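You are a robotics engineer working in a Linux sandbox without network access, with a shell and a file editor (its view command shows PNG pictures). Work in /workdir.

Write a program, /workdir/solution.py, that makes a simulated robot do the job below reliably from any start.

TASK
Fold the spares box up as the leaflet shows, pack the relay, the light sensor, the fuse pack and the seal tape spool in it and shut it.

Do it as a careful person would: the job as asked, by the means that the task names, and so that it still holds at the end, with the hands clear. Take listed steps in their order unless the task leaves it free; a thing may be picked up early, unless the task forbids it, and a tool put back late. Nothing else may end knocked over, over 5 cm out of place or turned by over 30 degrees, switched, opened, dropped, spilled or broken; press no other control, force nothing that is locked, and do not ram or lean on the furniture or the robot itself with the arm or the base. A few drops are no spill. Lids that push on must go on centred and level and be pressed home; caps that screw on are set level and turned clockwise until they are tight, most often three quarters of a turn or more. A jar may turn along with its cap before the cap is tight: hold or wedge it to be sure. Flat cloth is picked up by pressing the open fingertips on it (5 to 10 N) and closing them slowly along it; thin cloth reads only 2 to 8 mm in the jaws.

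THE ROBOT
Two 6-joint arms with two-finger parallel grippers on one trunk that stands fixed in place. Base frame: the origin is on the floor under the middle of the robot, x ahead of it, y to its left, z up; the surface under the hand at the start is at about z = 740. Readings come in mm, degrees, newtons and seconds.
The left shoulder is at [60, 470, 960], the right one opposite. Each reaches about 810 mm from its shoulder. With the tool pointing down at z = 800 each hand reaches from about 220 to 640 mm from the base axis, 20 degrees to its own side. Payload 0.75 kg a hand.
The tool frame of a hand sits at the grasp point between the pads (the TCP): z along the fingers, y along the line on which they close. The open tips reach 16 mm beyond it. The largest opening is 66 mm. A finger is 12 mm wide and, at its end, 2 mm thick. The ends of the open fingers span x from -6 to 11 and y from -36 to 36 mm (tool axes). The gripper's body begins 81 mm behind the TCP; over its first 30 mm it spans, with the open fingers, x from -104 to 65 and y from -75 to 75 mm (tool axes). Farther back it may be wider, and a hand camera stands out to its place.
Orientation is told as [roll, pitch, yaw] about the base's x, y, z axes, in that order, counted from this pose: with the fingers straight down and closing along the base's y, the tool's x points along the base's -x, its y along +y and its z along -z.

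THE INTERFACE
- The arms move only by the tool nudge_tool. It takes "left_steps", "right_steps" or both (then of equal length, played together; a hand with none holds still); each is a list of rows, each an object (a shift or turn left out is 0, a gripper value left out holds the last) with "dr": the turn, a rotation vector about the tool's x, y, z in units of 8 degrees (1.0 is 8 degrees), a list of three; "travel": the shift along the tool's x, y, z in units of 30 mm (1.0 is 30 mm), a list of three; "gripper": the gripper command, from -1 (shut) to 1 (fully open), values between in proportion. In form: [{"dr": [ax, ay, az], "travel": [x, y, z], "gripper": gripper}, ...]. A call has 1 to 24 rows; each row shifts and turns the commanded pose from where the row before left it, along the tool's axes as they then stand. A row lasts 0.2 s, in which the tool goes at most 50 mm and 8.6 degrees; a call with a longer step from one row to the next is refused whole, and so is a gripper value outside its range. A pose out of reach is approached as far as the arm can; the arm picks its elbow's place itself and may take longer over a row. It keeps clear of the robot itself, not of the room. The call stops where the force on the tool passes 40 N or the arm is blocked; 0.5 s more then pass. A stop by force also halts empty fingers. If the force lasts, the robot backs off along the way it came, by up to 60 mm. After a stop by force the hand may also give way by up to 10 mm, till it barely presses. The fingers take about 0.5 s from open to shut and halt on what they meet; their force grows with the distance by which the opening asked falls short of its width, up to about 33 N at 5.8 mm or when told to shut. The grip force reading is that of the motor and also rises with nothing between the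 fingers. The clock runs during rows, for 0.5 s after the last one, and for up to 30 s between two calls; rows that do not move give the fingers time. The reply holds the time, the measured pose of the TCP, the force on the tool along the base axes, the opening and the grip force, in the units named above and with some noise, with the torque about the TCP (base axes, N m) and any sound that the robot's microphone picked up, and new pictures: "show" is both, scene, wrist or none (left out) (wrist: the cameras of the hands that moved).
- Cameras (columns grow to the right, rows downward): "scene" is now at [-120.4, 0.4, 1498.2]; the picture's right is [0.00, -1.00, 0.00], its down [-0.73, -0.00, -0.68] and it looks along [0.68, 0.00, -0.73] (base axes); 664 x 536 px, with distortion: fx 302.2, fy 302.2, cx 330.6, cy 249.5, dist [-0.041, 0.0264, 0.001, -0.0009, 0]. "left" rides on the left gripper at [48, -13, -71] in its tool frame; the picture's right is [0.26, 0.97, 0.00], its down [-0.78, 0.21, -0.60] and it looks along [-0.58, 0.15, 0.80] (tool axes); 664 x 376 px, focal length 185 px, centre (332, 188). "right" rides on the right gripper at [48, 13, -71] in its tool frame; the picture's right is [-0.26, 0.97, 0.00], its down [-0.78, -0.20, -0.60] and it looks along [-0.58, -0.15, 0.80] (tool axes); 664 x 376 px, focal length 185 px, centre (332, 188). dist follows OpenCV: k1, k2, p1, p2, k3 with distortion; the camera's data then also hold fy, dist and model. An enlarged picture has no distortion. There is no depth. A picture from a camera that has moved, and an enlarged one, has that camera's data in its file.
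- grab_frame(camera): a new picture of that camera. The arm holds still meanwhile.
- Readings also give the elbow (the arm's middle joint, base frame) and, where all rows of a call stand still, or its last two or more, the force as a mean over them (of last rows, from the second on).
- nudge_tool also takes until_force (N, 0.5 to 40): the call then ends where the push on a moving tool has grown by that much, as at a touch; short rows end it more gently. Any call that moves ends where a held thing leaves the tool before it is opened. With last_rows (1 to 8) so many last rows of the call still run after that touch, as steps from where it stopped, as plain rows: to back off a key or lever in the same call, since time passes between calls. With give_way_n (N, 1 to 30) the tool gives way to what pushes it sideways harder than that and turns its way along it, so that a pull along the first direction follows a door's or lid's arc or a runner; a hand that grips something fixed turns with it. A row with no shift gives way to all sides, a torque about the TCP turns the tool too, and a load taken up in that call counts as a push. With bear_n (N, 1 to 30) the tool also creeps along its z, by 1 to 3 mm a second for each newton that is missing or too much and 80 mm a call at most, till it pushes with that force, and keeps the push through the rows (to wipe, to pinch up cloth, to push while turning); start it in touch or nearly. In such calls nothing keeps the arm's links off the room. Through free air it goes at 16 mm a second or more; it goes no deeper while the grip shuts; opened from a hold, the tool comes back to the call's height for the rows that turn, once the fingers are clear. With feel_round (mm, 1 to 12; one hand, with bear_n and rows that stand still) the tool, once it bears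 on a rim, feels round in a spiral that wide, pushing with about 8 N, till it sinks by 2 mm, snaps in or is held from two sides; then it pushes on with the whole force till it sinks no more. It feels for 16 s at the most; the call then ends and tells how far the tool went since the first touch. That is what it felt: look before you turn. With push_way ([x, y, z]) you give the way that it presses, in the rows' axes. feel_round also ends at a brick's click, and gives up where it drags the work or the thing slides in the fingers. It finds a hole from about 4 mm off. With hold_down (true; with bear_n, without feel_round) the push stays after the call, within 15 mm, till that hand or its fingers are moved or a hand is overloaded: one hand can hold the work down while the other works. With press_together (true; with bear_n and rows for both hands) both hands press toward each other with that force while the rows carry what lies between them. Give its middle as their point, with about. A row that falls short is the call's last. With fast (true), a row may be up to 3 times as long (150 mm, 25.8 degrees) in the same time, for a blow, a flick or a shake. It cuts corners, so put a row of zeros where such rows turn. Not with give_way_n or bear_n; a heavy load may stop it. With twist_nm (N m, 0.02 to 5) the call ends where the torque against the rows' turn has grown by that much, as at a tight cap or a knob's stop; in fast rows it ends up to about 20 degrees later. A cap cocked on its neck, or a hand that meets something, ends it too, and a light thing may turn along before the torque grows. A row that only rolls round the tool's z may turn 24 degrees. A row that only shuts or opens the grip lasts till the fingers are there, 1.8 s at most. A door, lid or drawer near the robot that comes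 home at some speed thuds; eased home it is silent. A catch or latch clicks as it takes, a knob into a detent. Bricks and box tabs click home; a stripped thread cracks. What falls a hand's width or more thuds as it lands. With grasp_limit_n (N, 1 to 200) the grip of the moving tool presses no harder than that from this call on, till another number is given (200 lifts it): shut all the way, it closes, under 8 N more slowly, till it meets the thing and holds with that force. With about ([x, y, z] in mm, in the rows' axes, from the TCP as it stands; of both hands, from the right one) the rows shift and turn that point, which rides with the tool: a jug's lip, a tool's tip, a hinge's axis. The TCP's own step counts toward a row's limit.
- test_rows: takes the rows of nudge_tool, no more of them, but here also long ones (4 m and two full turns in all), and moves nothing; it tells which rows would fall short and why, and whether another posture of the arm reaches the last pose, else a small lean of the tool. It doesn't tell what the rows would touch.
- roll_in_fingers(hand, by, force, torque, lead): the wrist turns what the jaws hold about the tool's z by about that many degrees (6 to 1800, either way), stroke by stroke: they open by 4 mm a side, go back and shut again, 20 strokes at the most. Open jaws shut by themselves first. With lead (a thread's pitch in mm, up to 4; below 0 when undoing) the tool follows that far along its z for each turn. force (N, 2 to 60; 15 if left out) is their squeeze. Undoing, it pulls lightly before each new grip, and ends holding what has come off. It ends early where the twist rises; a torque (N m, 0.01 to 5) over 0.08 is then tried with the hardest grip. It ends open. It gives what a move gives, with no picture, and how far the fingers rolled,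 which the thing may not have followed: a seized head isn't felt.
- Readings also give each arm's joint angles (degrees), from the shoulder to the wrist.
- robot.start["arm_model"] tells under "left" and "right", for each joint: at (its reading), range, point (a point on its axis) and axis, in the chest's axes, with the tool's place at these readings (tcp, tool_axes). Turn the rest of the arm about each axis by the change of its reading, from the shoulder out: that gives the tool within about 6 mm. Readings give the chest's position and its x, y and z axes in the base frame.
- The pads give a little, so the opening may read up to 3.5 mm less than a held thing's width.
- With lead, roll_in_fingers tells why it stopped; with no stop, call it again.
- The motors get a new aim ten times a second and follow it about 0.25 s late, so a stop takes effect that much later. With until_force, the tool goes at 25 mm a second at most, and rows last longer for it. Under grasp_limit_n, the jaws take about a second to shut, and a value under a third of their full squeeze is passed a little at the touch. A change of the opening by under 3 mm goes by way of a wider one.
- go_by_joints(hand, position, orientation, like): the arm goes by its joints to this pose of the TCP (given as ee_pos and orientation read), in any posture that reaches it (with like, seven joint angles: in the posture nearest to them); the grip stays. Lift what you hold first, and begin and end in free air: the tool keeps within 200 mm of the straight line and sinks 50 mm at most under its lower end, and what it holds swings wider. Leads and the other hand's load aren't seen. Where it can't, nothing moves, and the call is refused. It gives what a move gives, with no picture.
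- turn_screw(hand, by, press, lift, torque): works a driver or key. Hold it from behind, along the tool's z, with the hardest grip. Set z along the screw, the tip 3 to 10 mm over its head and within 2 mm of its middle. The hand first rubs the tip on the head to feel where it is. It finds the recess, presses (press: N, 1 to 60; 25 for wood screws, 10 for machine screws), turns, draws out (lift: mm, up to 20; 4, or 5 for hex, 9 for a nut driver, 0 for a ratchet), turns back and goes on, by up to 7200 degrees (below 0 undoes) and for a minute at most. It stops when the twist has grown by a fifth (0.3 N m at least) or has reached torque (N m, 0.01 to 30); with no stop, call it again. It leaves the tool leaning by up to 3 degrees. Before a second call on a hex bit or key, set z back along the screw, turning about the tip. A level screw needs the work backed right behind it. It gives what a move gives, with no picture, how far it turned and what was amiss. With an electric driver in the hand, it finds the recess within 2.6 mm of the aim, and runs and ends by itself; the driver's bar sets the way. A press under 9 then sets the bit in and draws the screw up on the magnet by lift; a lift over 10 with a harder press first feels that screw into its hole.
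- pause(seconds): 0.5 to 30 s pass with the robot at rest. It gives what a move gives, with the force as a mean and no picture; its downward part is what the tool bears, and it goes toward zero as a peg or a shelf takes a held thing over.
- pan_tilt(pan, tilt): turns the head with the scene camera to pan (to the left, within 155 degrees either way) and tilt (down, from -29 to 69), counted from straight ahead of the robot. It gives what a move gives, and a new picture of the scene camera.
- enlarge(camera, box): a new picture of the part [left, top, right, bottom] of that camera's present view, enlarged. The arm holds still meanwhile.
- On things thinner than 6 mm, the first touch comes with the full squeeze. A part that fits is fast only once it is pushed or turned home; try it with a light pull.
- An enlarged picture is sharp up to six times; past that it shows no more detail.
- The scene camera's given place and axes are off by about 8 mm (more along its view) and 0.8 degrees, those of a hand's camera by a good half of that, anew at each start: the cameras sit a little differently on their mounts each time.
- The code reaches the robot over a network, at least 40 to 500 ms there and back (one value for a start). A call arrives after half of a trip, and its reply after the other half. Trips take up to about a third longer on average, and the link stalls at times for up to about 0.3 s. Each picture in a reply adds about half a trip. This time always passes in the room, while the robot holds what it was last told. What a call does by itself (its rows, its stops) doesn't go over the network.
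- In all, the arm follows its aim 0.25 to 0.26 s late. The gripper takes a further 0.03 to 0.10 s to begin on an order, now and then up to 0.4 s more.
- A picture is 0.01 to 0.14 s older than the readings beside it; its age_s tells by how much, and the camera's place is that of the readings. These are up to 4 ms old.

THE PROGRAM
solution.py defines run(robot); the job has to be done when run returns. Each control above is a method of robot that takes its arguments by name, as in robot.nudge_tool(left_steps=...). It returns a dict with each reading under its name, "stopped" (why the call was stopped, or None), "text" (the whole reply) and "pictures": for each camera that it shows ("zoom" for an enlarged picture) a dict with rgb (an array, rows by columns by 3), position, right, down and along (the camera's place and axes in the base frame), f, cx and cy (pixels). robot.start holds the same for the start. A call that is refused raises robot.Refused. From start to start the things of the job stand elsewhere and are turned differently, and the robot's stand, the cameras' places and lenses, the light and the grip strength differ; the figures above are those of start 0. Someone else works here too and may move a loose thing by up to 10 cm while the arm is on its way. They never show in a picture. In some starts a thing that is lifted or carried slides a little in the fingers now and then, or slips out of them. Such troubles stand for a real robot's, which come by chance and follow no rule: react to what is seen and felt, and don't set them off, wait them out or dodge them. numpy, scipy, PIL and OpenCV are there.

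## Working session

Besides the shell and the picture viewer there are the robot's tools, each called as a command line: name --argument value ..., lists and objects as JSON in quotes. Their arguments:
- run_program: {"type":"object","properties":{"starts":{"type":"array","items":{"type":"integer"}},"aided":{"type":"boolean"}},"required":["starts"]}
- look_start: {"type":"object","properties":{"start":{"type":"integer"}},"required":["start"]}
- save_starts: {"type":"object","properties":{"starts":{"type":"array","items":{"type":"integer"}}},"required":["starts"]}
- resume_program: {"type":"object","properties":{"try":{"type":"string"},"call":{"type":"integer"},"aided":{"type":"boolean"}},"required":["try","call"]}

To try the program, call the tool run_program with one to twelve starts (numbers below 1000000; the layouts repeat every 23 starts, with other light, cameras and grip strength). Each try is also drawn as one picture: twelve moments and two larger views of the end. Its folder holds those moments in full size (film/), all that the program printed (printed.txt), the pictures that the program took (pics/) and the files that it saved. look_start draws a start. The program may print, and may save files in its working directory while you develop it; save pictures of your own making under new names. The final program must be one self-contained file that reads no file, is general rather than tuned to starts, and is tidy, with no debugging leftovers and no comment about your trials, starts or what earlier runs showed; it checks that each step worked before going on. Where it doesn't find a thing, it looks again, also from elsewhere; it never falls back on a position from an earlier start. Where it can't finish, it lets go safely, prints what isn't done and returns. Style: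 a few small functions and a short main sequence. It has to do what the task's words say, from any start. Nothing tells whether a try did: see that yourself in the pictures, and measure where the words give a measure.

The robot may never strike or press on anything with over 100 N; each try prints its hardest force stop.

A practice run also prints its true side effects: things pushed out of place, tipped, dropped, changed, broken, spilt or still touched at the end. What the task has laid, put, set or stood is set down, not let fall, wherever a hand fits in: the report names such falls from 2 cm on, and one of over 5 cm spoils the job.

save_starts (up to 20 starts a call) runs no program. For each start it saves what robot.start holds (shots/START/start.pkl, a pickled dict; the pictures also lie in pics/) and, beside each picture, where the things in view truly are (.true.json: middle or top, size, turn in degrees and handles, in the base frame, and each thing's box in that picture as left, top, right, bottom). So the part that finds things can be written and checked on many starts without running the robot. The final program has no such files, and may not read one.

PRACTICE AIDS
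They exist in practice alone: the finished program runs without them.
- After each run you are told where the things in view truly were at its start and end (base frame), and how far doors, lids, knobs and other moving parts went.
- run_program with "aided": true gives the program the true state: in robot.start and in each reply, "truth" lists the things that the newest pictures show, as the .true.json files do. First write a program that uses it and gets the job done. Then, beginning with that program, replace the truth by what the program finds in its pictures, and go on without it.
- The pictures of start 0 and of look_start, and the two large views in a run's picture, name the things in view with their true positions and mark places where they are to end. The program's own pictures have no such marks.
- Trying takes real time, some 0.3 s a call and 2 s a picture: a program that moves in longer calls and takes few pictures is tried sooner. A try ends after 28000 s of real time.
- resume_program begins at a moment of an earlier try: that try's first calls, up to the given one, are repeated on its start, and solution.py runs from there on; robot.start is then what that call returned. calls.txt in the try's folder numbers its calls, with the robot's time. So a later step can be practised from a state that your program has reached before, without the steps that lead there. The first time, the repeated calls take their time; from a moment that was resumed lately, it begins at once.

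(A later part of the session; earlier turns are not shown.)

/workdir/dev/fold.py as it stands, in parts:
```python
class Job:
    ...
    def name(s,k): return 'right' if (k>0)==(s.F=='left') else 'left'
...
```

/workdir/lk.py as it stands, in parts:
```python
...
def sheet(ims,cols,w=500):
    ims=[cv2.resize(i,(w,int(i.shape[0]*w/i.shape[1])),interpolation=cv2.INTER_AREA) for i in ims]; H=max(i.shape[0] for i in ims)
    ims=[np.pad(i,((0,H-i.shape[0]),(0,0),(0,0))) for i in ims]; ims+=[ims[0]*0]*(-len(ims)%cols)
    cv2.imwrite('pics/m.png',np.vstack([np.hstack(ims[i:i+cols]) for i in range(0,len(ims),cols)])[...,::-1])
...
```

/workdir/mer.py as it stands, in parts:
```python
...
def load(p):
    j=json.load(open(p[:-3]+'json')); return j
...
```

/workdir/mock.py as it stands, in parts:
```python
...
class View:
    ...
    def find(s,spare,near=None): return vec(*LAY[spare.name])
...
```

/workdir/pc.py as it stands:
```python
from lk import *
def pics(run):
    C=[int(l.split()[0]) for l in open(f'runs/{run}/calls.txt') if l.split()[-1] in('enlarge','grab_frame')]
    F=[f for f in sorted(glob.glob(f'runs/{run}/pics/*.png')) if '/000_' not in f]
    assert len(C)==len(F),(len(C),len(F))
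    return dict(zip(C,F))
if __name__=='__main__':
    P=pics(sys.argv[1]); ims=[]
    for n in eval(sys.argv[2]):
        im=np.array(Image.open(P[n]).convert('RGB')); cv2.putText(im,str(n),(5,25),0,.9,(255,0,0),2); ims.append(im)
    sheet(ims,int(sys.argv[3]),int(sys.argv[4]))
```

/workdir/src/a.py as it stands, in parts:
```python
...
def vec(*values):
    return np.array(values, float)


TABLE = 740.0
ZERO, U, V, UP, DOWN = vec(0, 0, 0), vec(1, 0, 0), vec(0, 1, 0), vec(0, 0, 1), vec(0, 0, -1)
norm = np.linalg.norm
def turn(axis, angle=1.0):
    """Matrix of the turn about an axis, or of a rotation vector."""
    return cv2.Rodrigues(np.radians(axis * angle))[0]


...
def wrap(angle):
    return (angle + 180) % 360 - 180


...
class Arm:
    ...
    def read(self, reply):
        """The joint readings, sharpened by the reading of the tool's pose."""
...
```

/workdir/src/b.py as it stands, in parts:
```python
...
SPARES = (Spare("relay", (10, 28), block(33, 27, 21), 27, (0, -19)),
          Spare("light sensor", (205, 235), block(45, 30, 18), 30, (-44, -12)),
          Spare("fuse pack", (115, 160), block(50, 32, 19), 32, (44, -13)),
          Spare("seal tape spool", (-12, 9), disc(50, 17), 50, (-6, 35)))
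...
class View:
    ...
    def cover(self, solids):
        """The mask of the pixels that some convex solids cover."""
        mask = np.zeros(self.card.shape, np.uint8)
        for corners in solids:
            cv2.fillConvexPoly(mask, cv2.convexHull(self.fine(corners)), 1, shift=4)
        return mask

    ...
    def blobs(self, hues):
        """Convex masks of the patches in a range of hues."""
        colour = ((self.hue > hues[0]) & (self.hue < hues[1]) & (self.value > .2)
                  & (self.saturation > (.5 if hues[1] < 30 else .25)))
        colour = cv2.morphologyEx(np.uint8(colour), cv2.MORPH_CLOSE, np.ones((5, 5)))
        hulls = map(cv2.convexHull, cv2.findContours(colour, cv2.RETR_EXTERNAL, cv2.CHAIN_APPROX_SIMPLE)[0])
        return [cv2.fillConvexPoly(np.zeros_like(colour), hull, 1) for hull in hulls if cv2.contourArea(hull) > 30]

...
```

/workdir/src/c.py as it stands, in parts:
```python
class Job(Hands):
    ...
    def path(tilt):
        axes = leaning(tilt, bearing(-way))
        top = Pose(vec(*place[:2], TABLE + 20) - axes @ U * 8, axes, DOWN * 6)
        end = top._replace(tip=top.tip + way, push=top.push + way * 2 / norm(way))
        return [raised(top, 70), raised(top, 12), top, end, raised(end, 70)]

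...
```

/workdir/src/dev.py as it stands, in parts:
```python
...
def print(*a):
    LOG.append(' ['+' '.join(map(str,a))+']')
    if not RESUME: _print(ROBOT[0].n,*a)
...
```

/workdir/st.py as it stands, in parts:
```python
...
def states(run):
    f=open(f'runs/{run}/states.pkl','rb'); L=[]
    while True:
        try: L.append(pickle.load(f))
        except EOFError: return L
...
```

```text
truly, at the end (base frame, mm): spares box middle [416.0, 8.0, 741.0], turned -171.0 degrees; spares box inside top [416.0, 6.0, 743.0], turned -171.0 degrees; light sensor middle [457.0, 21.0, 752.0], turned -83.0 degrees; fuse pack middle [371.0, 8.0, 752.0], turned 97.0 degrees; seal tape spool middle [424.0, -24.0, 751.0], turned -65.0 degrees; spares box wall top middle [404.0, 75.0, 789.0], turned to 93.0 degrees (shut 90.0, open 0.0); spares box right front ear middle [348.0, 66.0, 766.0], turned to 89.6 degrees (shut 90.0, open 0.0); spares box front wall middle [404.0, 78.0, 766.0], turned to 89.4 degrees (shut 90.0, open 0.0); spares box right back ear middle [368.0, -69.0, 766.0], turned to 92.0 degrees (shut 90.0, open 0.0); spares box lid flap middle [406.0, 67.0, 770.0], turned to 87.4 degrees (shut 90.0, open 0.0); spares box inner wall middle [405.0, 71.0, 766.0], turned to 86.1 degrees (shut 90.0, open 0.0); spares box back wall middle [428.0, -64.0, 766.0], turned to 87.6 degrees (shut 90.0, open 0.0); spares box lid middle [417.0, 1.0, 790.0], turned to 92.3 degrees (shut 90.0, open 0.0); spares box right lid wing middle [338.0, -9.0, 772.0], turned to 97.1 degrees (shut 90.0, open 0.0); spares box right side middle [330.0, -7.0, 766.0], turned to 89.8 degrees (shut 90.0, open 0.0); spares box left back ear middle [485.0, -49.0, 766.0], turned to 92.0 degrees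 (shut 90.0, open 0.0)
truly, parts that move: spares box inner wall turns from 90 (shut) to 0 (open) degrees: 0 at the start, 0 to 108.9 on the way, 86.1 at the end; spares box wall top turns from 90 (shut) to 0 (open) degrees: -0 at the start, -0 to 97.4 on the way, 93 at the end; spares box front wall turns from 90 (shut) to 0 (open) degrees: -0 at the start, -0 to 91.3 on the way, 89.4 at the end; spares box right front ear turns from 90 (shut) to 0 (open) degrees: -0 at the start, -72.3 to 163 on the way, 89.6 at the end; spares box right lid wing turns from 90 (shut) to 0 (open) degrees: 0 at the start, 0 to 162.9 on the way, 97.1 at the end; spares box lid turns from 90 (shut) to 0 (open) degrees: -0 at the start, -1.9 to 92.7 on the way, 92.3 at the end; spares box left front ear turns from 90 (shut) to 0 (open) degrees: -0 at the start, -33.5 to 165.3 on the way, 89.6 at the end; spares box lid flap turns from 90 (shut) to 0 (open) degrees: 0 at the start, 0 to 139.5 on the way, 87.4 at the end
511 The box is folded, packed and shut.
511 calls 1067 s

start 77: the program ran to its end; ended at 1044 s after 501 calls; force stops 0; side effects: none; picture: runs/082_start77/film.png
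truly, at the start (base frame, mm): spares box middle [437.0, 13.0, 741.0], turned 144.0 degrees; relay middle [442.0, 285.0, 750.0], turned -103.0 degrees; spares box inside top [436.0, 11.0, 743.0], turned 144.0 degrees; light sensor middle [508.0, 362.0, 749.0], turned 4.0 degrees; fuse pack middle [405.0, -330.0, 749.0], turned -114.0 degrees; seal tape spool middle [586.0, -300.0, 748.0], turned -44.0 degrees; spares box lid middle [329.0, -139.0, 741.0], turned to -0.0 degrees (shut 90.0, open 0.0); spares box lid flap middle [279.0, -209.0, 741.0], turned to 0.0 degrees (shut 90.0, open 0.0); spares box left lid wing middle [408.0, -199.0, 741.0], turned to 0.0 degrees (shut 90.0, open 0.0); spares box right lid wing middle [245.0, -83.0, 741.0], turned to 0.0 degrees (shut 90.0, open 0.0); spares box right side middle [347.0, 77.0, 741.0], turned to 0.0 degrees (shut 90.0, open 0.0); spares box back wall middle [381.0, -65.0, 741.0], turned to -0.0 degrees (shut 90.0, open 0.0); spares box right front ear middle [403.0, 156.0, 741.0], turned to -0.0 degrees (shut 90.0, open 0.0); spares box left back ear middle [471.0, -129.0, 741.0], turned to 0.0 degrees (shut 90.0, open 0.0); spares box right back ear middle [292.0, -1.0, 741.0], turned to 0.0 degrees (shut 90.0, open 0.0); spares box front wall middle [492.0, 91.0, 741.0], turned to -0.0 degrees (shut 90.0, open 0.0)
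truly, at the end (base frame, mm): spares box middle [428.0, 15.0, 741.0], turned -170.0 degrees; spares box inside top [429.0, 13.0, 743.0], turned -170.0 degrees; light sensor middle [462.0, 43.0, 752.0], turned 102.0 degrees; spares box wall top middle [416.0, 82.0, 789.0], turned to 93.2 degrees (shut 90.0, open 0.0); spares box right front ear middle [360.0, 72.0, 766.0], turned to 89.6 degrees (shut 90.0, open 0.0); spares box front wall middle [415.0, 85.0, 766.0], turned to 89.4 degrees (shut 90.0, open 0.0); spares box inner wall middle [417.0, 78.0, 765.0], turned to 85.9 degrees (shut 90.0, open 0.0); spares box lid flap middle [417.0, 74.0, 768.0], turned to 86.6 degrees (shut 90.0, open 0.0); spares box right back ear middle [382.0, -62.0, 766.0], turned to 92.2 degrees (shut 90.0, open 0.0); spares box back wall middle [442.0, -57.0, 766.0], turned to 87.7 degrees (shut 90.0, open 0.0); spares box lid middle [430.0, 8.0, 788.0], turned to 93.2 degrees (shut 90.0, open 0.0); spares box right lid wing middle [351.0, -4.0, 770.0], turned to 97.3 degrees (shut 90.0, open 0.0); spares box right side middle [343.0, -1.0, 766.0], turned to 89.8 degrees (shut 90.0, open 0.0); spares box left back ear middle [499.0, -40.0, 766.0], turned to 92.4 degrees (shut 90.0, open 0.0); spares box left lid wing middle [506.0, 25.0, 771.0], turned to 102.8 degrees (shut 90.0, open 0.0)
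truly, parts that move: spares box lid turns from 90 (shut) to 0 (open) degrees: -0 at the start, -1 to 93.5 on the way, 93.2 at the end; spares box lid flap turns from 90 (shut) to 0 (open) degrees: 0 at the start, 0 to 136.9 on the way, 86.6 at the end; spares box left lid wing turns from 90 (shut) to 0 (open) degrees: 0 at the start, 0 to 172 on the way, 102.8 at the end; spares box right lid wing turns from 90 (shut) to 0 (open) degrees: 0 at the start, 0 to 163.2 on the way, 97.3 at the end; spares box right side turns from 90 (shut) to 0 (open) degrees: 0 at the start, 0 to 160.2 on the way, 89.8 at the end; spares box back wall turns from 90 (shut) to 0 (open) degrees: -0 at the start, -0.7 to 90.7 on the way, 87.7 at the end; spares box right front ear turns from 90 (shut) to 0 (open) degrees: -0 at the start, -72.9 to 168 on the way, 89.6 at the end; spares box left back ear turns from 90 (shut) to 0 (open) degrees: 0 at the start, -59.6 to 166.4 on the way, 92.4 at the end
501 The box is folded, packed and shut.
501 calls 1038 s

start 78: the program ran to its end; ended at 1143 s after 522 calls; force stops 0; side effects: none; picture: runs/082_start78/film.png
truly, at the start (base frame, mm): spares box middle [469.0, 86.0, 741.0], turned 149.0 degrees; relay middle [366.0, 324.0, 750.0], turned 112.0 degrees; spares box inside top [468.0, 84.0, 743.0], turned 149.0 degrees; light sensor middle [654.0, 343.0, 749.0], turned 145.0 degrees; fuse pack middle [595.0, -365.0, 749.0], turned -83.0 degrees; seal tape spool middle [375.0, -349.0, 748.0], turned 9.0 degrees; spares box lid flap middle [329.0, -148.0, 741.0], turned to 0.0 degrees (shut 90.0, open 0.0); spares box lid middle [374.0, -74.0, 741.0], turned to 0.0 degrees (shut 90.0, open 0.0);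 spares box right lid wing middle [286.0, -25.0, 741.0], turned to 0.0 degrees (shut 90.0, open 0.0); spares box right side middle [374.0, 143.0, 741.0], turned to 0.0 degrees (shut 90.0, open 0.0); spares box right front ear middle [425.0, 226.0, 741.0], turned to -0.0 degrees (shut 90.0, open 0.0); spares box left lid wing middle [458.0, -128.0, 741.0], turned to 0.0 degrees (shut 90.0, open 0.0); spares box back wall middle [420.0, 4.0, 741.0], turned to -0.0 degrees (shut 90.0, open 0.0); spares box right back ear middle [326.0, 61.0, 741.0], turned to 0.0 degrees (shut 90.0, open 0.0); spares box front wall middle [519.0, 168.0, 741.0], turned to -0.0 degrees (shut 90.0, open 0.0); spares box wall top middle [533.0, 192.0, 741.0], turned to -0.0 degrees (shut 90.0, open 0.0)
truly, at the end (base frame, mm): spares box middle [415.0, 20.0, 741.0], turned -172.0 degrees; spares box inside top [415.0, 19.0, 743.0], turned -172.0 degrees; light sensor middle [453.0, 50.0, 752.0], turned 100.0 degrees; spares box wall top middle [405.0, 88.0, 789.0], turned to 91.6 degrees (shut 90.0, open 0.0); spares box right front ear middle [348.0, 80.0, 766.0], turned to 89.6 degrees (shut 90.0, open 0.0); spares box front wall middle [404.0, 91.0, 766.0], turned to 89.4 degrees (shut 90.0, open 0.0); spares box lid flap middle [406.0, 80.0, 770.0], turned to 87.4 degrees (shut 90.0, open 0.0); spares box inner wall middle [405.0, 84.0, 766.0], turned to 87.5 degrees (shut 90.0, open 0.0); spares box right back ear middle [365.0, -55.0, 766.0], turned to 92.3 degrees (shut 90.0, open 0.0); spares box lid middle [416.0, 13.0, 790.0], turned to 92.3 degrees (shut 90.0, open 0.0); spares box back wall middle [425.0, -52.0, 766.0], turned to 87.6 degrees (shut 90.0, open 0.0); spares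 box right lid wing middle [336.0, 5.0, 772.0], turned to 97.6 degrees (shut 90.0, open 0.0); spares box right side middle [329.0, 8.0, 766.0], turned to 89.8 degrees (shut 90.0, open 0.0); spares box left lid wing middle [492.0, 27.0, 772.0], turned to 102.9 degrees (shut 90.0, open 0.0); spares box left side middle [500.0, 32.0, 766.0], turned to 89.8 degrees (shut 90.0, open 0.0)
truly, parts that move: spares box lid flap turns from 90 (shut) to 0 (open) degrees: 0 at the start, 0 to 138.1 on the way, 87.4 at the end; spares box lid turns from 90 (shut) to 0 (open) degrees: 0 at the start, -1 to 92.5 on the way, 92.3 at the end; spares box right lid wing turns from 90 (shut) to 0 (open) degrees: 0 at the start, 0 to 164.3 on the way, 97.6 at the end; spares box right side turns from 90 (shut) to 0 (open) degrees: 0 at the start, 0 to 160.5 on the way, 89.8 at the end; spares box right front ear turns from 90 (shut) to 0 (open) degrees: -0 at the start, -76.7 to 164.1 on the way, 89.6 at the end; spares box left lid wing turns from 90 (shut) to 0 (open) degrees: 0 at the start, 0 to 172 on the way, 102.9 at the end; spares box back wall turns from 90 (shut) to 0 (open) degrees: -0 at the start, -0.8 to 90.5 on the way, 87.6 at the end; spares box right back ear turns from 90 (shut) to 0 (open) degrees: 0 at the start, -77.5 to 166.8 on the way, 92.3 at the end
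284 packing the relay: no grasp of it is found
289 packing the relay: not yet
522 The box is folded, packed and shut.
522 calls 1136 s

start 79: the program ran to its end; ended at 964 s after 522 calls; force stops 0; side effects: none; picture: runs/082_start79/film.png
truly, at the start (base frame, mm): spares box middle [433.0, -15.0, 741.0], turned -148.0 degrees; relay middle [362.0, 213.0, 750.0], turned -139.0 degrees; spares box inside top [434.0, -16.0, 743.0], turned -148.0 degrees; light sensor middle [464.0, 378.0, 749.0], turned -33.0 degrees; fuse pack middle [479.0, -332.0, 749.0], turned 163.0 degrees; seal tape spool middle [385.0, -316.0, 748.0], turned 149.0 degrees; spares box right back ear middle [388.0, -154.0, 741.0], turned to 0.0 degrees (shut 90.0, open 0.0); spares box inner wall middle [354.0, 113.0, 741.0], turned to 0.0 degrees (shut 90.0, open 0.0); spares box wall top middle [368.0, 90.0, 741.0], turned to -0.0 degrees (shut 90.0, open 0.0); spares box right lid wing middle [446.0, -228.0, 741.0], turned to 0.0 degrees (shut 90.0, open 0.0); spares box front wall middle [383.0, 67.0, 741.0], turned to -0.0 degrees (shut 90.0, open 0.0); spares box right side middle [338.0, -73.0, 741.0], turned to 0.0 degrees (shut 90.0, open 0.0); spares box right front ear middle [287.0, 11.0, 741.0], turned to -0.0 degrees (shut 90.0, open 0.0); spares box back wall middle [483.0, -96.0, 741.0], turned to -0.0 degrees (shut 90.0, open 0.0); spares box left front ear middle [476.0, 126.0, 741.0], turned to -0.0 degrees (shut 90.0, open 0.0); spares box lid middle [530.0, -173.0, 741.0], turned to -0.0 degrees (shut 90.0, open 0.0)
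truly, at the end (base frame, mm): spares box middle [417.0, 6.0, 741.0], turned -168.0 degrees; spares box inside top [417.0, 5.0, 743.0], turned -168.0 degrees; light sensor middle [458.0, 24.0, 752.0], turned -78.0 degrees; spares box wall top middle [403.0, 74.0, 789.0], turned to 92.7 degrees (shut 90.0, open 0.0); spares box right back ear middle [372.0, -72.0, 766.0], turned to 91.5 degrees (shut 90.0, open 0.0); spares box right front ear middle [347.0, 62.0, 766.0], turned to 89.6 degrees (shut 90.0, open 0.0); spares box front wall middle [403.0, 77.0, 766.0], turned to 89.4 degrees (shut 90.0, open 0.0); spares box inner wall middle [404.0, 70.0, 766.0], turned to 86.5 degrees (shut 90.0, open 0.0); spares box lid flap middle [405.0, 65.0, 768.0], turned to 86.6 degrees (shut 90.0, open 0.0); spares box back wall middle [432.0, -65.0, 766.0], turned to 87.6 degrees (shut 90.0, open 0.0); spares box right lid wing middle [340.0, -14.0, 771.0], turned to 97.3 degrees (shut 90.0, open 0.0); spares box lid middle [418.0, 0.0, 789.0], turned to 93.1 degrees (shut 90.0, open 0.0); spares box right side middle [332.0, -11.0, 766.0], turned to 89.7 degrees (shut 90.0, open 0.0); spares box left back ear middle [489.0, -48.0, 766.0], turned to 91.2 degrees (shut 90.0, open 0.0)
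truly, parts that move: spares box right back ear turns from 90 (shut) to 0 (open) degrees: 0 at the start, -76 to 163.4 on the way, 91.5 at the end; spares box inner wall turns from 90 (shut) to 0 (open) degrees: 0 at the start, 0 to 110.5 on the way, 86.5 at the end; spares box wall top turns from 90 (shut) to 0 (open) degrees: -0 at the start, -0 to 96.6 on the way, 92.7 at the end; spares box right lid wing turns from 90 (shut) to 0 (open) degrees: 0 at the start, 0 to 163.6 on the way, 97.3 at the end; spares box front wall turns from 90 (shut) to 0 (open) degrees: -0 at the start, -0 to 91.3 on the way, 89.4 at the end; spares box right side turns from 90 (shut) to 0 (open) degrees: 0 at the start, 0 to 160 on the way, 89.7 at the end; spares box right front ear turns from 90 (shut) to 0 (open) degrees: -0 at the start, -73.4 to 165.9 on the way, 89.6 at the end; spares box back wall turns from 90 (shut) to 0 (open) degrees: -0 at the start, -1 to 89.8 on the way, 87.6 at the end
522 The box is folded, packed and shut.
522 calls 959 s
```

```bash
cd /workdir; grep packing runs/082_start{78,69,70,71}/log.txt | grep "\["; grep locking runs/082_start{64,72}/log.txt; awk '$1>=268 && $1<=300' runs/082_start78/calls.txt | tr '\n' ';'; python3 pc.py 082_start78 "[n for n in P if 268<n<296]" 3 520
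```

```text
runs/082_start78/log.txt:269 packing relay: [packing the relay: no grasp of it is found] ERR[-2.2 0.2 0.8] dinfjinf [packing the relay: not yet] take[ 33.8 -303.8]g26 ERR[-2.4 0.2 0.8] d2j-12
runs/082_start78/log.txt:306 packing light sensor: take[-256.8 -320.7]g29 ERR[-2.4 1.1 0.8] d3j-13
runs/082_start78/log.txt:321 packing fuse pack: take[-178.1 376.1]g31 ERR[-2.7 1.2 0.3] moved9 d10j-14
runs/082_start78/log.txt:336 packing seal tape spool: take[ 33.8 361.7]g48 ERR[-2.6 0.2 0.3] d3j-15
runs/082_start69/log.txt:269 packing relay: take[ -83.8 -224.6]g26 d4j-9
runs/082_start69/log.txt:282 packing light sensor: take[ -95.1 -368.3]g29 d2j-15
runs/082_start69/log.txt:297 packing fuse pack: take[-77.6 359. ]g31 moved8 d11j-16
runs/082_start69/log.txt:312 packing seal tape spool: [packing the seal tape spool: the jaws have missed it] dinfjinf [packing the seal tape spool: not yet] take[-44.7 344. ]g47 d1j-13
runs/082_start70/log.txt:275 packing relay: take[-259.8 -354.9]g26 d4j-13
runs/082_start70/log.txt:289 packing light sensor: [packing the light sensor: the jaws have missed it] dinfjinf [packing the light sensor: not yet] take[ -2.1 -243.2]g29 d2j-12
runs/082_start70/log.txt:316 packing fuse pack: take[-273.8 393.9]g31 moved8 d9j-11
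runs/082_start70/log.txt:331 packing seal tape spool: take[ 29.2 371. ]g48 d4j-16
runs/082_start71/log.txt:268 packing relay: take[ 8.5 -294.8]g26 d2j-13
runs/082_start71/log.txt:282 packing light sensor: take[ -70.3 -370.5]g29 d0j-13
runs/082_start71/log.txt:297 packing fuse pack: take[ 18.2 382.3]g31 d5j-11
runs/082_start71/log.txt:312 packing seal tape spool: [packing the seal tape spool: the jaws have missed it] dinfjinf [packing the seal tape spool: not yet] take[-81. 373.2]g47 d3j-12
runs/082_start64/log.txt:236 locking front wall: |over e-2,-1,0 F0,3,3 fbe:96 fs:90 fw:88 iw:41 nfe:90 wt:97 |pinch18 e7,6,0 F1,3,0 iw:87 wt:80 |loose9.3/7 e1,-3,0 F0,0,0 fw:90 iw:109 wt:71 |top e3,3,-10 F0,2,30 |open e2,3,-10 F-1,3,31 wt?90/70 iw?90/108 moved9 li:-0 [locking the front wall: not yet] |over e-3,-8,-5 F-1,0,0 |pinch8 e2,2,-4 F-5,5,0 |loose9.0/7 e3,-1,-4 F-2,2,1 heard: click, click |top e2,-1,-2 F0,3,32 iw:90 wt:91 tilt1 |open e2,-1,-2 F1,2,31 iw:86 wt:94 ERR[-2.1 -0.1 -0.5] wt?89/94 moved4
runs/082_start72/log.txt:239 locking front wall: |over e-3,-2,-2 F-1,2,3 fbe:98 ffe:90 fs:90 fw:90 iw:32 nfe:90 wt:96 |pinch20 e5,4,0 F1,2,3 fw:89 iw:78 wt:86 |loose14.4/8 e4,1,0 F0,2,0 iw:99 wt:73 |top e0,-3,3 F1,1,35 |open e0,-3,3 F0,1,35 iw:97 wt:75 wt?89/75 iw?89/95 [locking the front wall: not yet] |over e-1,-6,-7 F0,3,2 fw:87 iw:81 wt:69 |pinch9 e5,-1,-5 F1,1,0 fw:90 iw:109 wt:71 |loose8.9/7 e3,-2,-5 F-1,3,1 heard: click, click |top e2,-1,1 F1,4,33 iw:92 wt:89 |open e2,-1,1 F1,4,33 iw:88 wt:91 moved10
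268 575.8 s go_by_joints;269 576.1 s enlarge;270 579.4 s enlarge;271 584.4 s go_by_joints;272 585.8 s pause;273 586.1 s grab_frame;274 588.8 s go_by_joints;275 590.2 s pause;276 590.6 s grab_frame;277 593.8 s go_by_joints;278 595.1 s pause;279 595.5 s grab_frame;280 598.8 s go_by_joints;281 600.1 s pause;282 600.5 s grab_frame;283 603.3 s go_by_joints;284 603.6 s enlarge;285 605.9 s nudge_tool;286 607.0 s go_by_joints;287 608.1 s go_by_joints;288 608.5 s enlarge;289 609.7 s enlarge;290 610.4 s enlarge;291 615.3 s go_by_joints;292 616.7 s pause;293 617.1 s grab_frame;294 619.9 s go_by_joints;295 620.2 s enlarge;296 624.3 s go_by_joints;297 626.4 s nudge_tool;298 628.4 s nudge_tool;299 634.2 s nudge_tool;300 635.5 s nudge_tool;
```

View /workdir/pics/m.png

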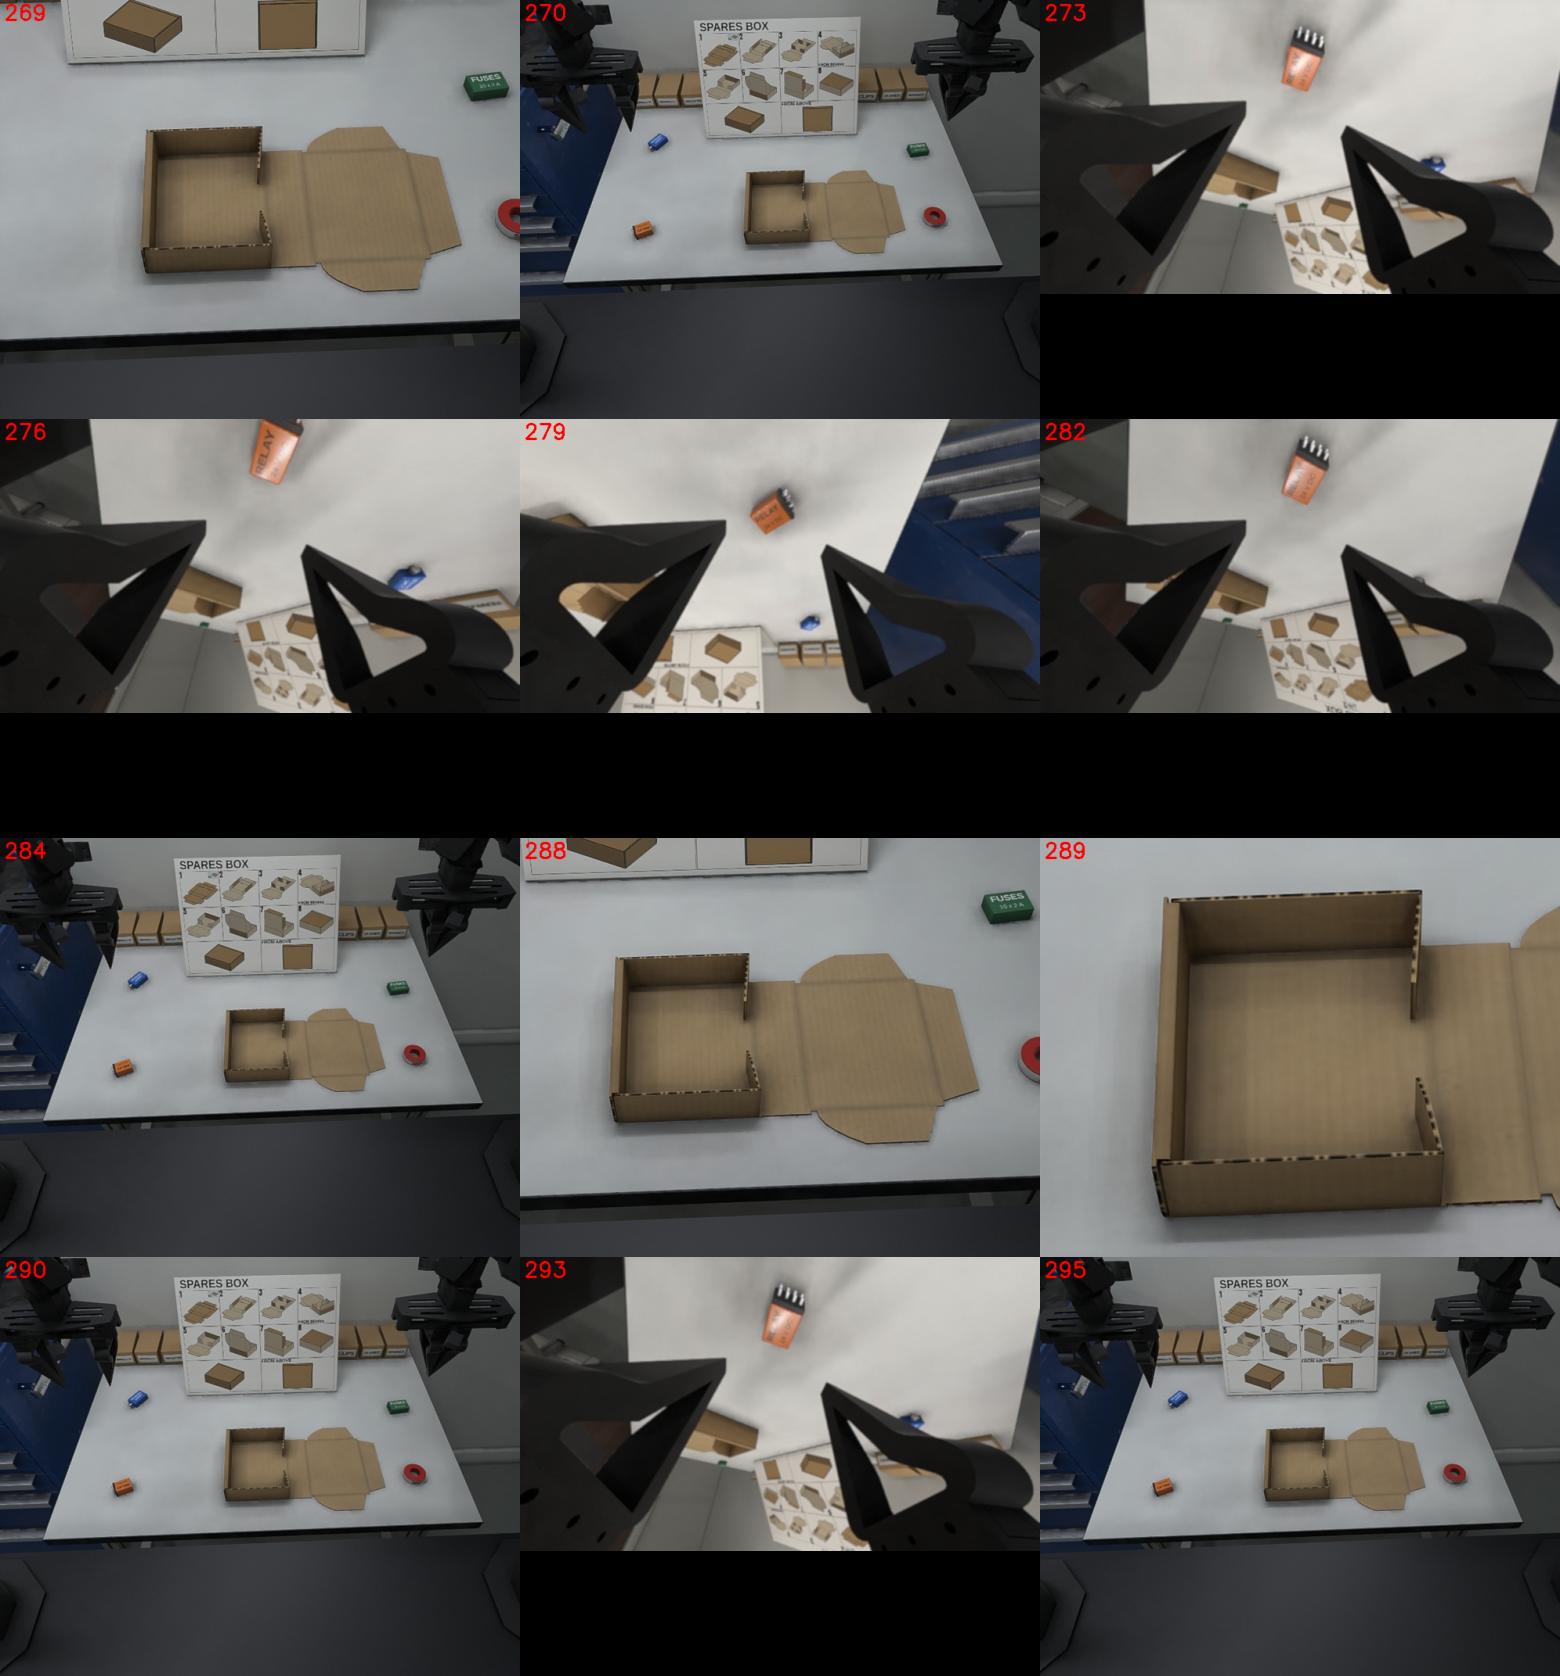

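```bash
cd /workdir && cat lk.py | head -30; python3 - <<'P'
from pc import *
import json
P=pics('082_start78')
for n in (273,276,279,282,293):
    rgb=np.array(Image.open(P[n]).convert('RGB'))
    v=View(dict(rgb=rgb,f=185,cx=332,cy=188),(ZERO,np.eye(3)))
    m=(v.saturation>.15)&(v.hue>0)&(v.hue<60)&(v.value>.3)
    N,L,S,C=cv2.connectedComponentsWithStats(np.uint8(m))
    for i in range(1,N):
        if S[i,4]>300: print(n,C[i].round(),S[i,4],'hue',np.percentile(v.hue[L==i],[5,25,50,75,95]).round(),'sat',(100*np.percentile(v.saturation[L==i],[5,25,50,75,95])).round())
P
```

```text
import sys,glob,pickle
from tv import *
from PIL import Image
def looks(run):
    d=glob.glob(f'runs/{run}' if run[-1]=='/' else f'runs/{run}*')[0]; f=open(d+'/looks.pkl','rb'); L=[]
    while True:
        try: L.append(pickle.load(f))
        except EOFError: break
    pics={}
    for p in glob.glob(d+'/pics/*zoom.json'):
        j=json.load(open(p)); pics.setdefault((round(j['f']),round(j['cx']),round(j['cy']),j['age_s']),p[:-4]+'png')
    for l in L:
        c=l['pic']; l['file']=pics.get((round(c['f']),round(c['cx']),round(c['cy']),c['age_s']))
    return [l for l in L if l['file']]
def view(l):
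    c=dict(l['pic'],rgb=np.array(Image.open(l['file']).convert('RGB'))); return View(c,l['camera']),c['rgb']
def sheet(ims,cols,w=500):
    ims=[cv2.resize(i,(w,int(i.shape[0]*w/i.shape[1])),interpolation=cv2.INTER_AREA) for i in ims]; H=max(i.shape[0] for i in ims)
    ims=[np.pad(i,((0,H-i.shape[0]),(0,0),(0,0))) for i in ims]; ims+=[ims[0]*0]*(-len(ims)%cols)
    cv2.imwrite('pics/m.png',np.vstack([np.hstack(ims[i:i+cols]) for i in range(0,len(ims),cols)])[...,::-1])
if __name__=='__main__':
    L=looks(sys.argv[1]); ims=[]; lo,hi=eval(sys.argv[2])
    for l in L:
        if lo<=l['n']<=hi:
            v,rgb=view(l); b=Box(*l['after']); im=overlay(v,b,rgb); cv2.putText(im,f"{l['n']} {v.agreement(b):.2f}",(5,20),0,.7,(255,0,0),2); ims.append(im)
    sheet(ims,int(sys.argv[3]),int(sys.argv[4]))
273 [332.  87.] 1965 hue [10. 14. 16. 18. 20.] sat [18. 30. 40. 48. 57.]
273 [258. 228.] 3674 hue [31. 32. 33. 34. 35.] sat [28. 35. 42. 42. 46.]
273 [600. 236.] 384 hue [27. 30. 31. 32. 33.] sat [17. 24. 32. 36. 41.]
273 [489. 272.] 941 hue [30. 32. 32. 33. 34.] sat [18. 30. 37. 39. 44.]
273 [379. 267.] 861 hue [30. 32. 32. 33. 34.] sat [20. 38. 42. 44. 45.]
273 [322. 272.] 414 hue [29. 31. 32. 32. 33.] sat [17. 33. 43. 45. 45.]
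273 [375. 307.] 494 hue [31. 34. 35. 37. 37.] sat [16. 19. 20. 21. 32.]
273 [345. 306.] 340 hue [31. 33. 34. 35. 37.] sat [16. 20. 21. 22. 29.]
273 [407. 311.] 326 hue [30. 33. 34. 35. 36.] sat [17. 20. 20. 22. 34.]
273 [389. 350.] 421 hue [31. 33. 34. 35. 36.] sat [17. 20. 21. 21. 29.]
273 [426. 360.] 390 hue [31. 32. 33. 33. 34.] sat [18. 34. 39. 40. 41.]
276 [347.  41.] 3315 hue [11. 14. 17. 20. 22.] sat [18. 28. 40. 55. 68.]
276 [260. 225.] 4097 hue [31. 33. 34. 35. 36.] sat [29. 35. 42. 43. 48.]
276 [632. 243.] 1577 hue [30. 32. 33. 34. 35.] sat [19. 32. 37. 40. 43.]
276 [385. 265.] 911 hue [31. 32. 33. 34. 34.] sat [22. 39. 42. 44. 45.]
276 [326. 271.] 454 hue [31. 32. 32. 33. 34.] sat [17. 34. 43. 45. 46.]
276 [495. 271.] 569 hue [31. 32. 33. 34. 35.] sat [18. 31. 37. 38. 43.]
276 [383. 307.] 573 hue [32. 35. 36. 38. 39.] sat [16. 19. 20. 21. 33.]
276 [351. 307.] 387 hue [32. 34. 36. 38. 39.] sat [16. 20. 20. 22. 30.]
276 [398. 352.] 487 hue [33. 34. 35. 36. 37.] sat [17. 20. 21. 21. 30.]
279 [319. 121.] 1736 hue [15. 18. 20. 21. 22.] sat [24. 49. 57. 66. 71.]
279 [ 59. 130.] 448 hue [31. 33. 34. 35. 36.] sat [18. 30. 39. 41. 42.]
279 [ 99. 227.] 3405 hue [31. 32. 33. 34. 36.] sat [32. 34. 42. 46. 47.]
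279 [259. 293.] 1121 hue [31. 32. 33. 34. 34.] sat [22. 39. 42. 44. 45.]
279 [187. 296.] 443 hue [31. 32. 33. 33. 34.] sat [19. 39. 42. 45. 45.]
279 [372. 303.] 1841 hue [30. 32. 33. 33. 35.] sat [18. 27. 35. 38. 43.]
279 [196. 341.] 784 hue [32. 34. 36. 37. 39.] sat [17. 20. 21. 22. 36.]
279 [237. 340.] 826 hue [32. 35. 37. 37. 39.] sat [17. 20. 20. 21. 36.]
279 [280. 341.] 802 hue [33. 34. 35. 36. 37.] sat [17. 20. 21. 21. 35.]
279 [159. 343.] 442 hue [31. 32. 33. 34. 36.] sat [17. 23. 40. 44. 45.]
282 [336.  77.] 2167 hue [10. 14. 16. 18. 20.] sat [18. 30. 41. 48. 57.]
282 [252. 224.] 2897 hue [30. 32. 33. 34. 35.] sat [28. 38. 43. 44. 48.]
282 [155. 210.] 355 hue [30. 32. 34. 35. 36.] sat [21. 31. 33. 35. 40.]
282 [362. 263.] 813 hue [30. 32. 33. 33. 34.] sat [21. 38. 42. 44. 45.]
282 [478. 270.] 859 hue [30. 31. 32. 33. 34.] sat [19. 33. 37. 39. 45.]
282 [305. 267.] 424 hue [30. 31. 32. 33. 34.] sat [18. 33. 43. 45. 46.]
282 [356. 302.] 468 hue [31. 34. 35. 37. 38.] sat [16. 20. 20. 21. 33.]
282 [326. 301.] 338 hue [31. 34. 35. 37. 38.] sat [16. 20. 21. 23. 30.]
282 [393. 302.] 638 hue [31. 33. 34. 35. 37.] sat [17. 20. 21. 22. 29.]
282 [367. 342.] 388 hue [32. 33. 34. 35. 36.] sat [16. 20. 21. 21. 29.]
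282 [407. 347.] 698 hue [31. 33. 33. 34. 35.] sat [20. 36. 40. 41. 42.]
293 [333.  88.] 1965 hue [11. 14. 16. 18. 20.] sat [18. 30. 40. 48. 57.]
293 [257. 228.] 3647 hue [31. 32. 33. 34. 35.] sat [28. 35. 42. 43. 47.]
293 [595. 235.] 336 hue [28. 30. 32. 33. 34.] sat [17. 24. 32. 37. 42.]
293 [487. 272.] 948 hue [30. 31. 32. 33. 34.] sat [18. 30. 37. 39. 44.]
293 [378. 267.] 856 hue [30. 32. 33. 33. 34.] sat [20. 38. 42. 44. 45.]
293 [321. 272.] 415 hue [30. 31. 32. 33. 33.] sat [18. 33. 43. 45. 46.]
293 [344. 306.] 345 hue [30. 33. 35. 36. 38.] sat [16. 20. 21. 22. 29.]
293 [374. 307.] 495 hue [31. 34. 35. 37. 38.] sat [16. 20. 20. 21. 33.]
293 [406. 310.] 359 hue [31. 33. 34. 35. 37.] sat [17. 20. 21. 22. 34.]
293 [388. 349.] 422 hue [32. 34. 35. 36. 37.] sat [17. 20. 21. 21. 30.]
293 [425. 359.] 403 hue [31. 33. 33. 34. 34.] sat [18. 34. 39. 40. 42.]
```

```bash
cd /workdir && cat tv.py | head -20; cat > sat.py <<'P'
from pc import *
import json,re
from multiprocessing import Pool
def newblobs(self,hues):
    vivid = self.saturation > np.interp(self.hue, (21, 25, 60, 100), (.3, .5, .5, .25))
    colour = (self.hue > hues[0]) & (self.hue < hues[1]) & (self.value > .2) & vivid
    colour = cv2.morphologyEx(np.uint8(colour), cv2.MORPH_CLOSE, np.ones((5, 5)))
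    hulls = map(cv2.convexHull, cv2.findContours(colour, cv2.RETR_EXTERNAL, cv2.CHAIN_APPROX_SIMPLE)[0])
    return [cv2.fillConvexPoly(np.zeros_like(colour), hull, 1) for hull in hulls if cv2.contourArea(hull) > 30]
old=View.blobs
def one(run):
    try: P=pics(run)
    except Exception as e: return ''
    S=[s for s in pickle_states(run)]
    out=[]
    for s,t in zip(S,S[1:]):
        for sp in (SPARES[0],SPARES[3]):
            if s['what']=='packing the '+sp.name:
                for n in P:
                    if s['n']<n<=t['n']:
                        j=json.load(open(P[n][:-3]+'json')); j={k:np.array(v) if isinstance(v,list) else v for k,v in j.items()}; j['rgb']=np.array(Image.open(P[n]).convert('RGB'))
                        v=View(j,s['job']['camera'] if 'zoom' in P[n] else None)
                        View.blobs=old; a=v.find(sp); View.blobs=newblobs; b=v.find(sp)
                        if (a is None)!=(b is None) or a is not None and (norm(a[:2]-b[:2])>2.5 or sp.width<50 and abs(wrap(2*(a[2]-b[2])))>12): out.append(f'{run} {n} {P[n][-9:-4]} {sp.name[:5]} {a} {b}')
    return '\n'.join(out)
def pickle_states(run):
    f=open(f'runs/{run}/states.pkl','rb')
    while True:
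        try: yield pickle.load(f)
        except EOFError: return
import os
R=[os.path.basename(r) for r in sorted(glob.glob('runs/078_*')+glob.glob('runs/08[12]_*')) if os.path.exists(r+'/states.pkl')]
with Pool(os.cpu_count()) as p:
    for o in p.map(one,R):
        if o: print(o)
P
nproc; time python3 sat.py
```

```text
import pickle,json,time,sys
exec(open('src/a.py').read()+open('src/b.py').read())
np.set_printoptions(precision=1,suppress=True,linewidth=200)
def zoomed(c,box):
    l,t,r,b=box; k=664/(r-l); H=int((b-t)*k); f=c['f']*k; cx=(c['cx']-l)*k; cy=(c['cy']-t)*k
    x,y=np.meshgrid((np.arange(664)-cx)/f,(np.arange(H)-cy)/f); q=x*x+y*y; g=1+c['dist'][0]*q+c['dist'][1]*q*q
    return dict(c,f=f,cx=cx,cy=cy,rgb=cv2.remap(c['rgb'],(x*g*c['f']+c['cx']).astype('f4'),(y*g*c['f']+c['cy']).astype('f4'),cv2.INTER_CUBIC))
def overlay(v,box,rgb):
    im=np.ascontiguousarray(rgb).copy()
    for n,(M,s) in box.panels().items(): cv2.polylines(im,[v.fine(PANELS[n][1]@M.T+s)],True,(0,90,255),1,cv2.LINE_AA,4)
    return im
if __name__=='__main__':
  L=pickle.load(open('lay.pkl','rb')); print(len(BLANK_RIM))
  for n in range(20):
    c=pickle.load(open(f'shots/{n}/start.pkl','rb'))['pictures']['scene']; v=View(c)
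    P=v.pixels(np.array([(x,y,740) for x in(200,760) for y in(-520,520)],float)); v=View(zoomed(c,(*P.min(0),*P.max(0))))
    t=time.time(); b=max((v.fit_place(Box((430,0,h+d)),40) for h in(-90,90) for d in(-30,0,30)),key=v.match); T=L[n]['spares box']
    o=f"{n} {b.place[:2]-T[:2]} {wrap(b.place[2]-90-T[2]):.1f} ag{v.agreement(b):.2f} {time.time()-t:.1f}s e{v.table_edge()}"
    for s in SPARES:
        p=v.find(s); T=L[n][s.name]; o+=' -' if p is None else f" {(p[:2]-T[:2]).round().astype(int)}{(p[2]-T[2]+90)%180-90:.0f}"
2
078_start46 275 _zoom relay [507.7 219.6  57.8] [508.5 219.4  64.4]
078_start47 277 _zoom relay [674.8 364.1  26.4] [675.6 365.5  33.5]
078_start49 288 _zoom relay [430.2 321.2  17.1] [430.2 320.8   6.3]
078_start54 269 _zoom relay [444.5 290.4  72.8] [445.9 291.4  82.7]
078_start59 263 _zoom relay [391.6 357.   55.8] [390.6 356.3  64.1]
078_start65 274 _zoom relay [400.1 360.9 -29.2] [400.5 360.6 -22.9]
081_start60 278 _left relay [345.6 313.1 178.7] [349.4 313.5 176.4]
081_start61 277 _zoom relay [475.3 245.4  35.4] [475.2 245.6  48.2]
081_start62 269 _zoom relay [310.8 346.1  51. ] [309.6 345.7  57.4]
081_start63 281 _zoom relay [530.2 421.3  97.1] [529.9 420.7  90.1]
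081_start63 284 _left relay [518.5 401.9  92.5] [519.  404.6 183.7]
081_start75 294 _zoom relay [331.2 252.7 125.9] [331.9 253.6 -47.9]
081_start88 275 _zoom relay [401.7 362.2 -32.4] [400.5 361.5 -23.2]
081_start88 286 _zoom relay [429.5 274.4 152.8] [429.5 275.  -17.6]
082_start64 293 _left relay [352.8 251.6   1.9] [356.1 252.2   0.4]
082_start72 293 _zoom relay [431.3 322.5  11.1] [428.6 320.3  10.1]
082_start76 280 _zoom relay [483.  352.1 100.4] [483.3 351.8  90.1]
082_start76 283 _left relay [477.7 344.1  91.4] [477.7 346.8  90.7]
082_start77 270 _zoom relay [447.3 290.3 101.1] [446.6 290.1  72.4]
082_start78 270 _zoom relay [374.  321.4 116. ] [373.1 321.1 109.4]
082_start78 273 _left relay [373.9 297.9 126.8] [363.  313.4 115.9]
082_start78 276 _left relay [344.7 331.7 -26. ] [348.8 329.5 -35.5]
082_start78 279 _left relay [366.4 316.7 123.8] [363.7 317.4 115. ]
082_start78 282 _left relay None [362.5 314.3 116.4]
082_start78 290 _zoom relay [374.  321.5 116.3] [373.  321.1 109.7]
082_start78 293 _left relay None [363.2 313.4 114.6]
082_start78 295 _zoom relay [374.  321.5 116.3] [373.1 321.1 109.4]
082_start80 268 _zoom relay [517.4 252.4 114. ] [516.8 251.9 105.5]
082_start87 270 _left relay [356.6 255.5   3. ] [359.3 255.8   2.1]
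082_start95 273 _zoom relay [428.2 321.4  20.6] [426.7 320.6   9.9]
real	1m48.363s
user	3m7.536s
sys	0m1.718s
```

```bash
cd /workdir && cat > sat2.py <<'P'
exec(open('sat.py').read().split('def one')[0])
ims=[]
for run,n in (('081_start63',284),('082_start78',276),('082_start64',293)):
    P=pics(run); j=json.load(open(P[n][:-3]+'json')); j={k:np.array(v) if isinstance(v,list) else v for k,v in j.items()}; j['rgb']=np.array(Image.open(P[n]).convert('RGB'))
    v=View(j); sp=SPARES[0]
    for f in old,newblobs:
        View.blobs=f; im=j['rgb'].copy(); x=v.find(sp)
        for b in v.blobs(sp.hues): cv2.drawContours(im,cv2.findContours(b,0,1)[0],-1,(0,255,0),1)
        cv2.drawContours(im,cv2.findContours(v.cover([sp.shape@turn(UP,x[2]).T+vec(*x[:2],TABLE)]),0,1)[0],-1,(0,0,255),1)
        ims.append(im[:200,200:480])
sheet(ims,2,560)
P
python3 sat2.py
```

```text
(no output)
```

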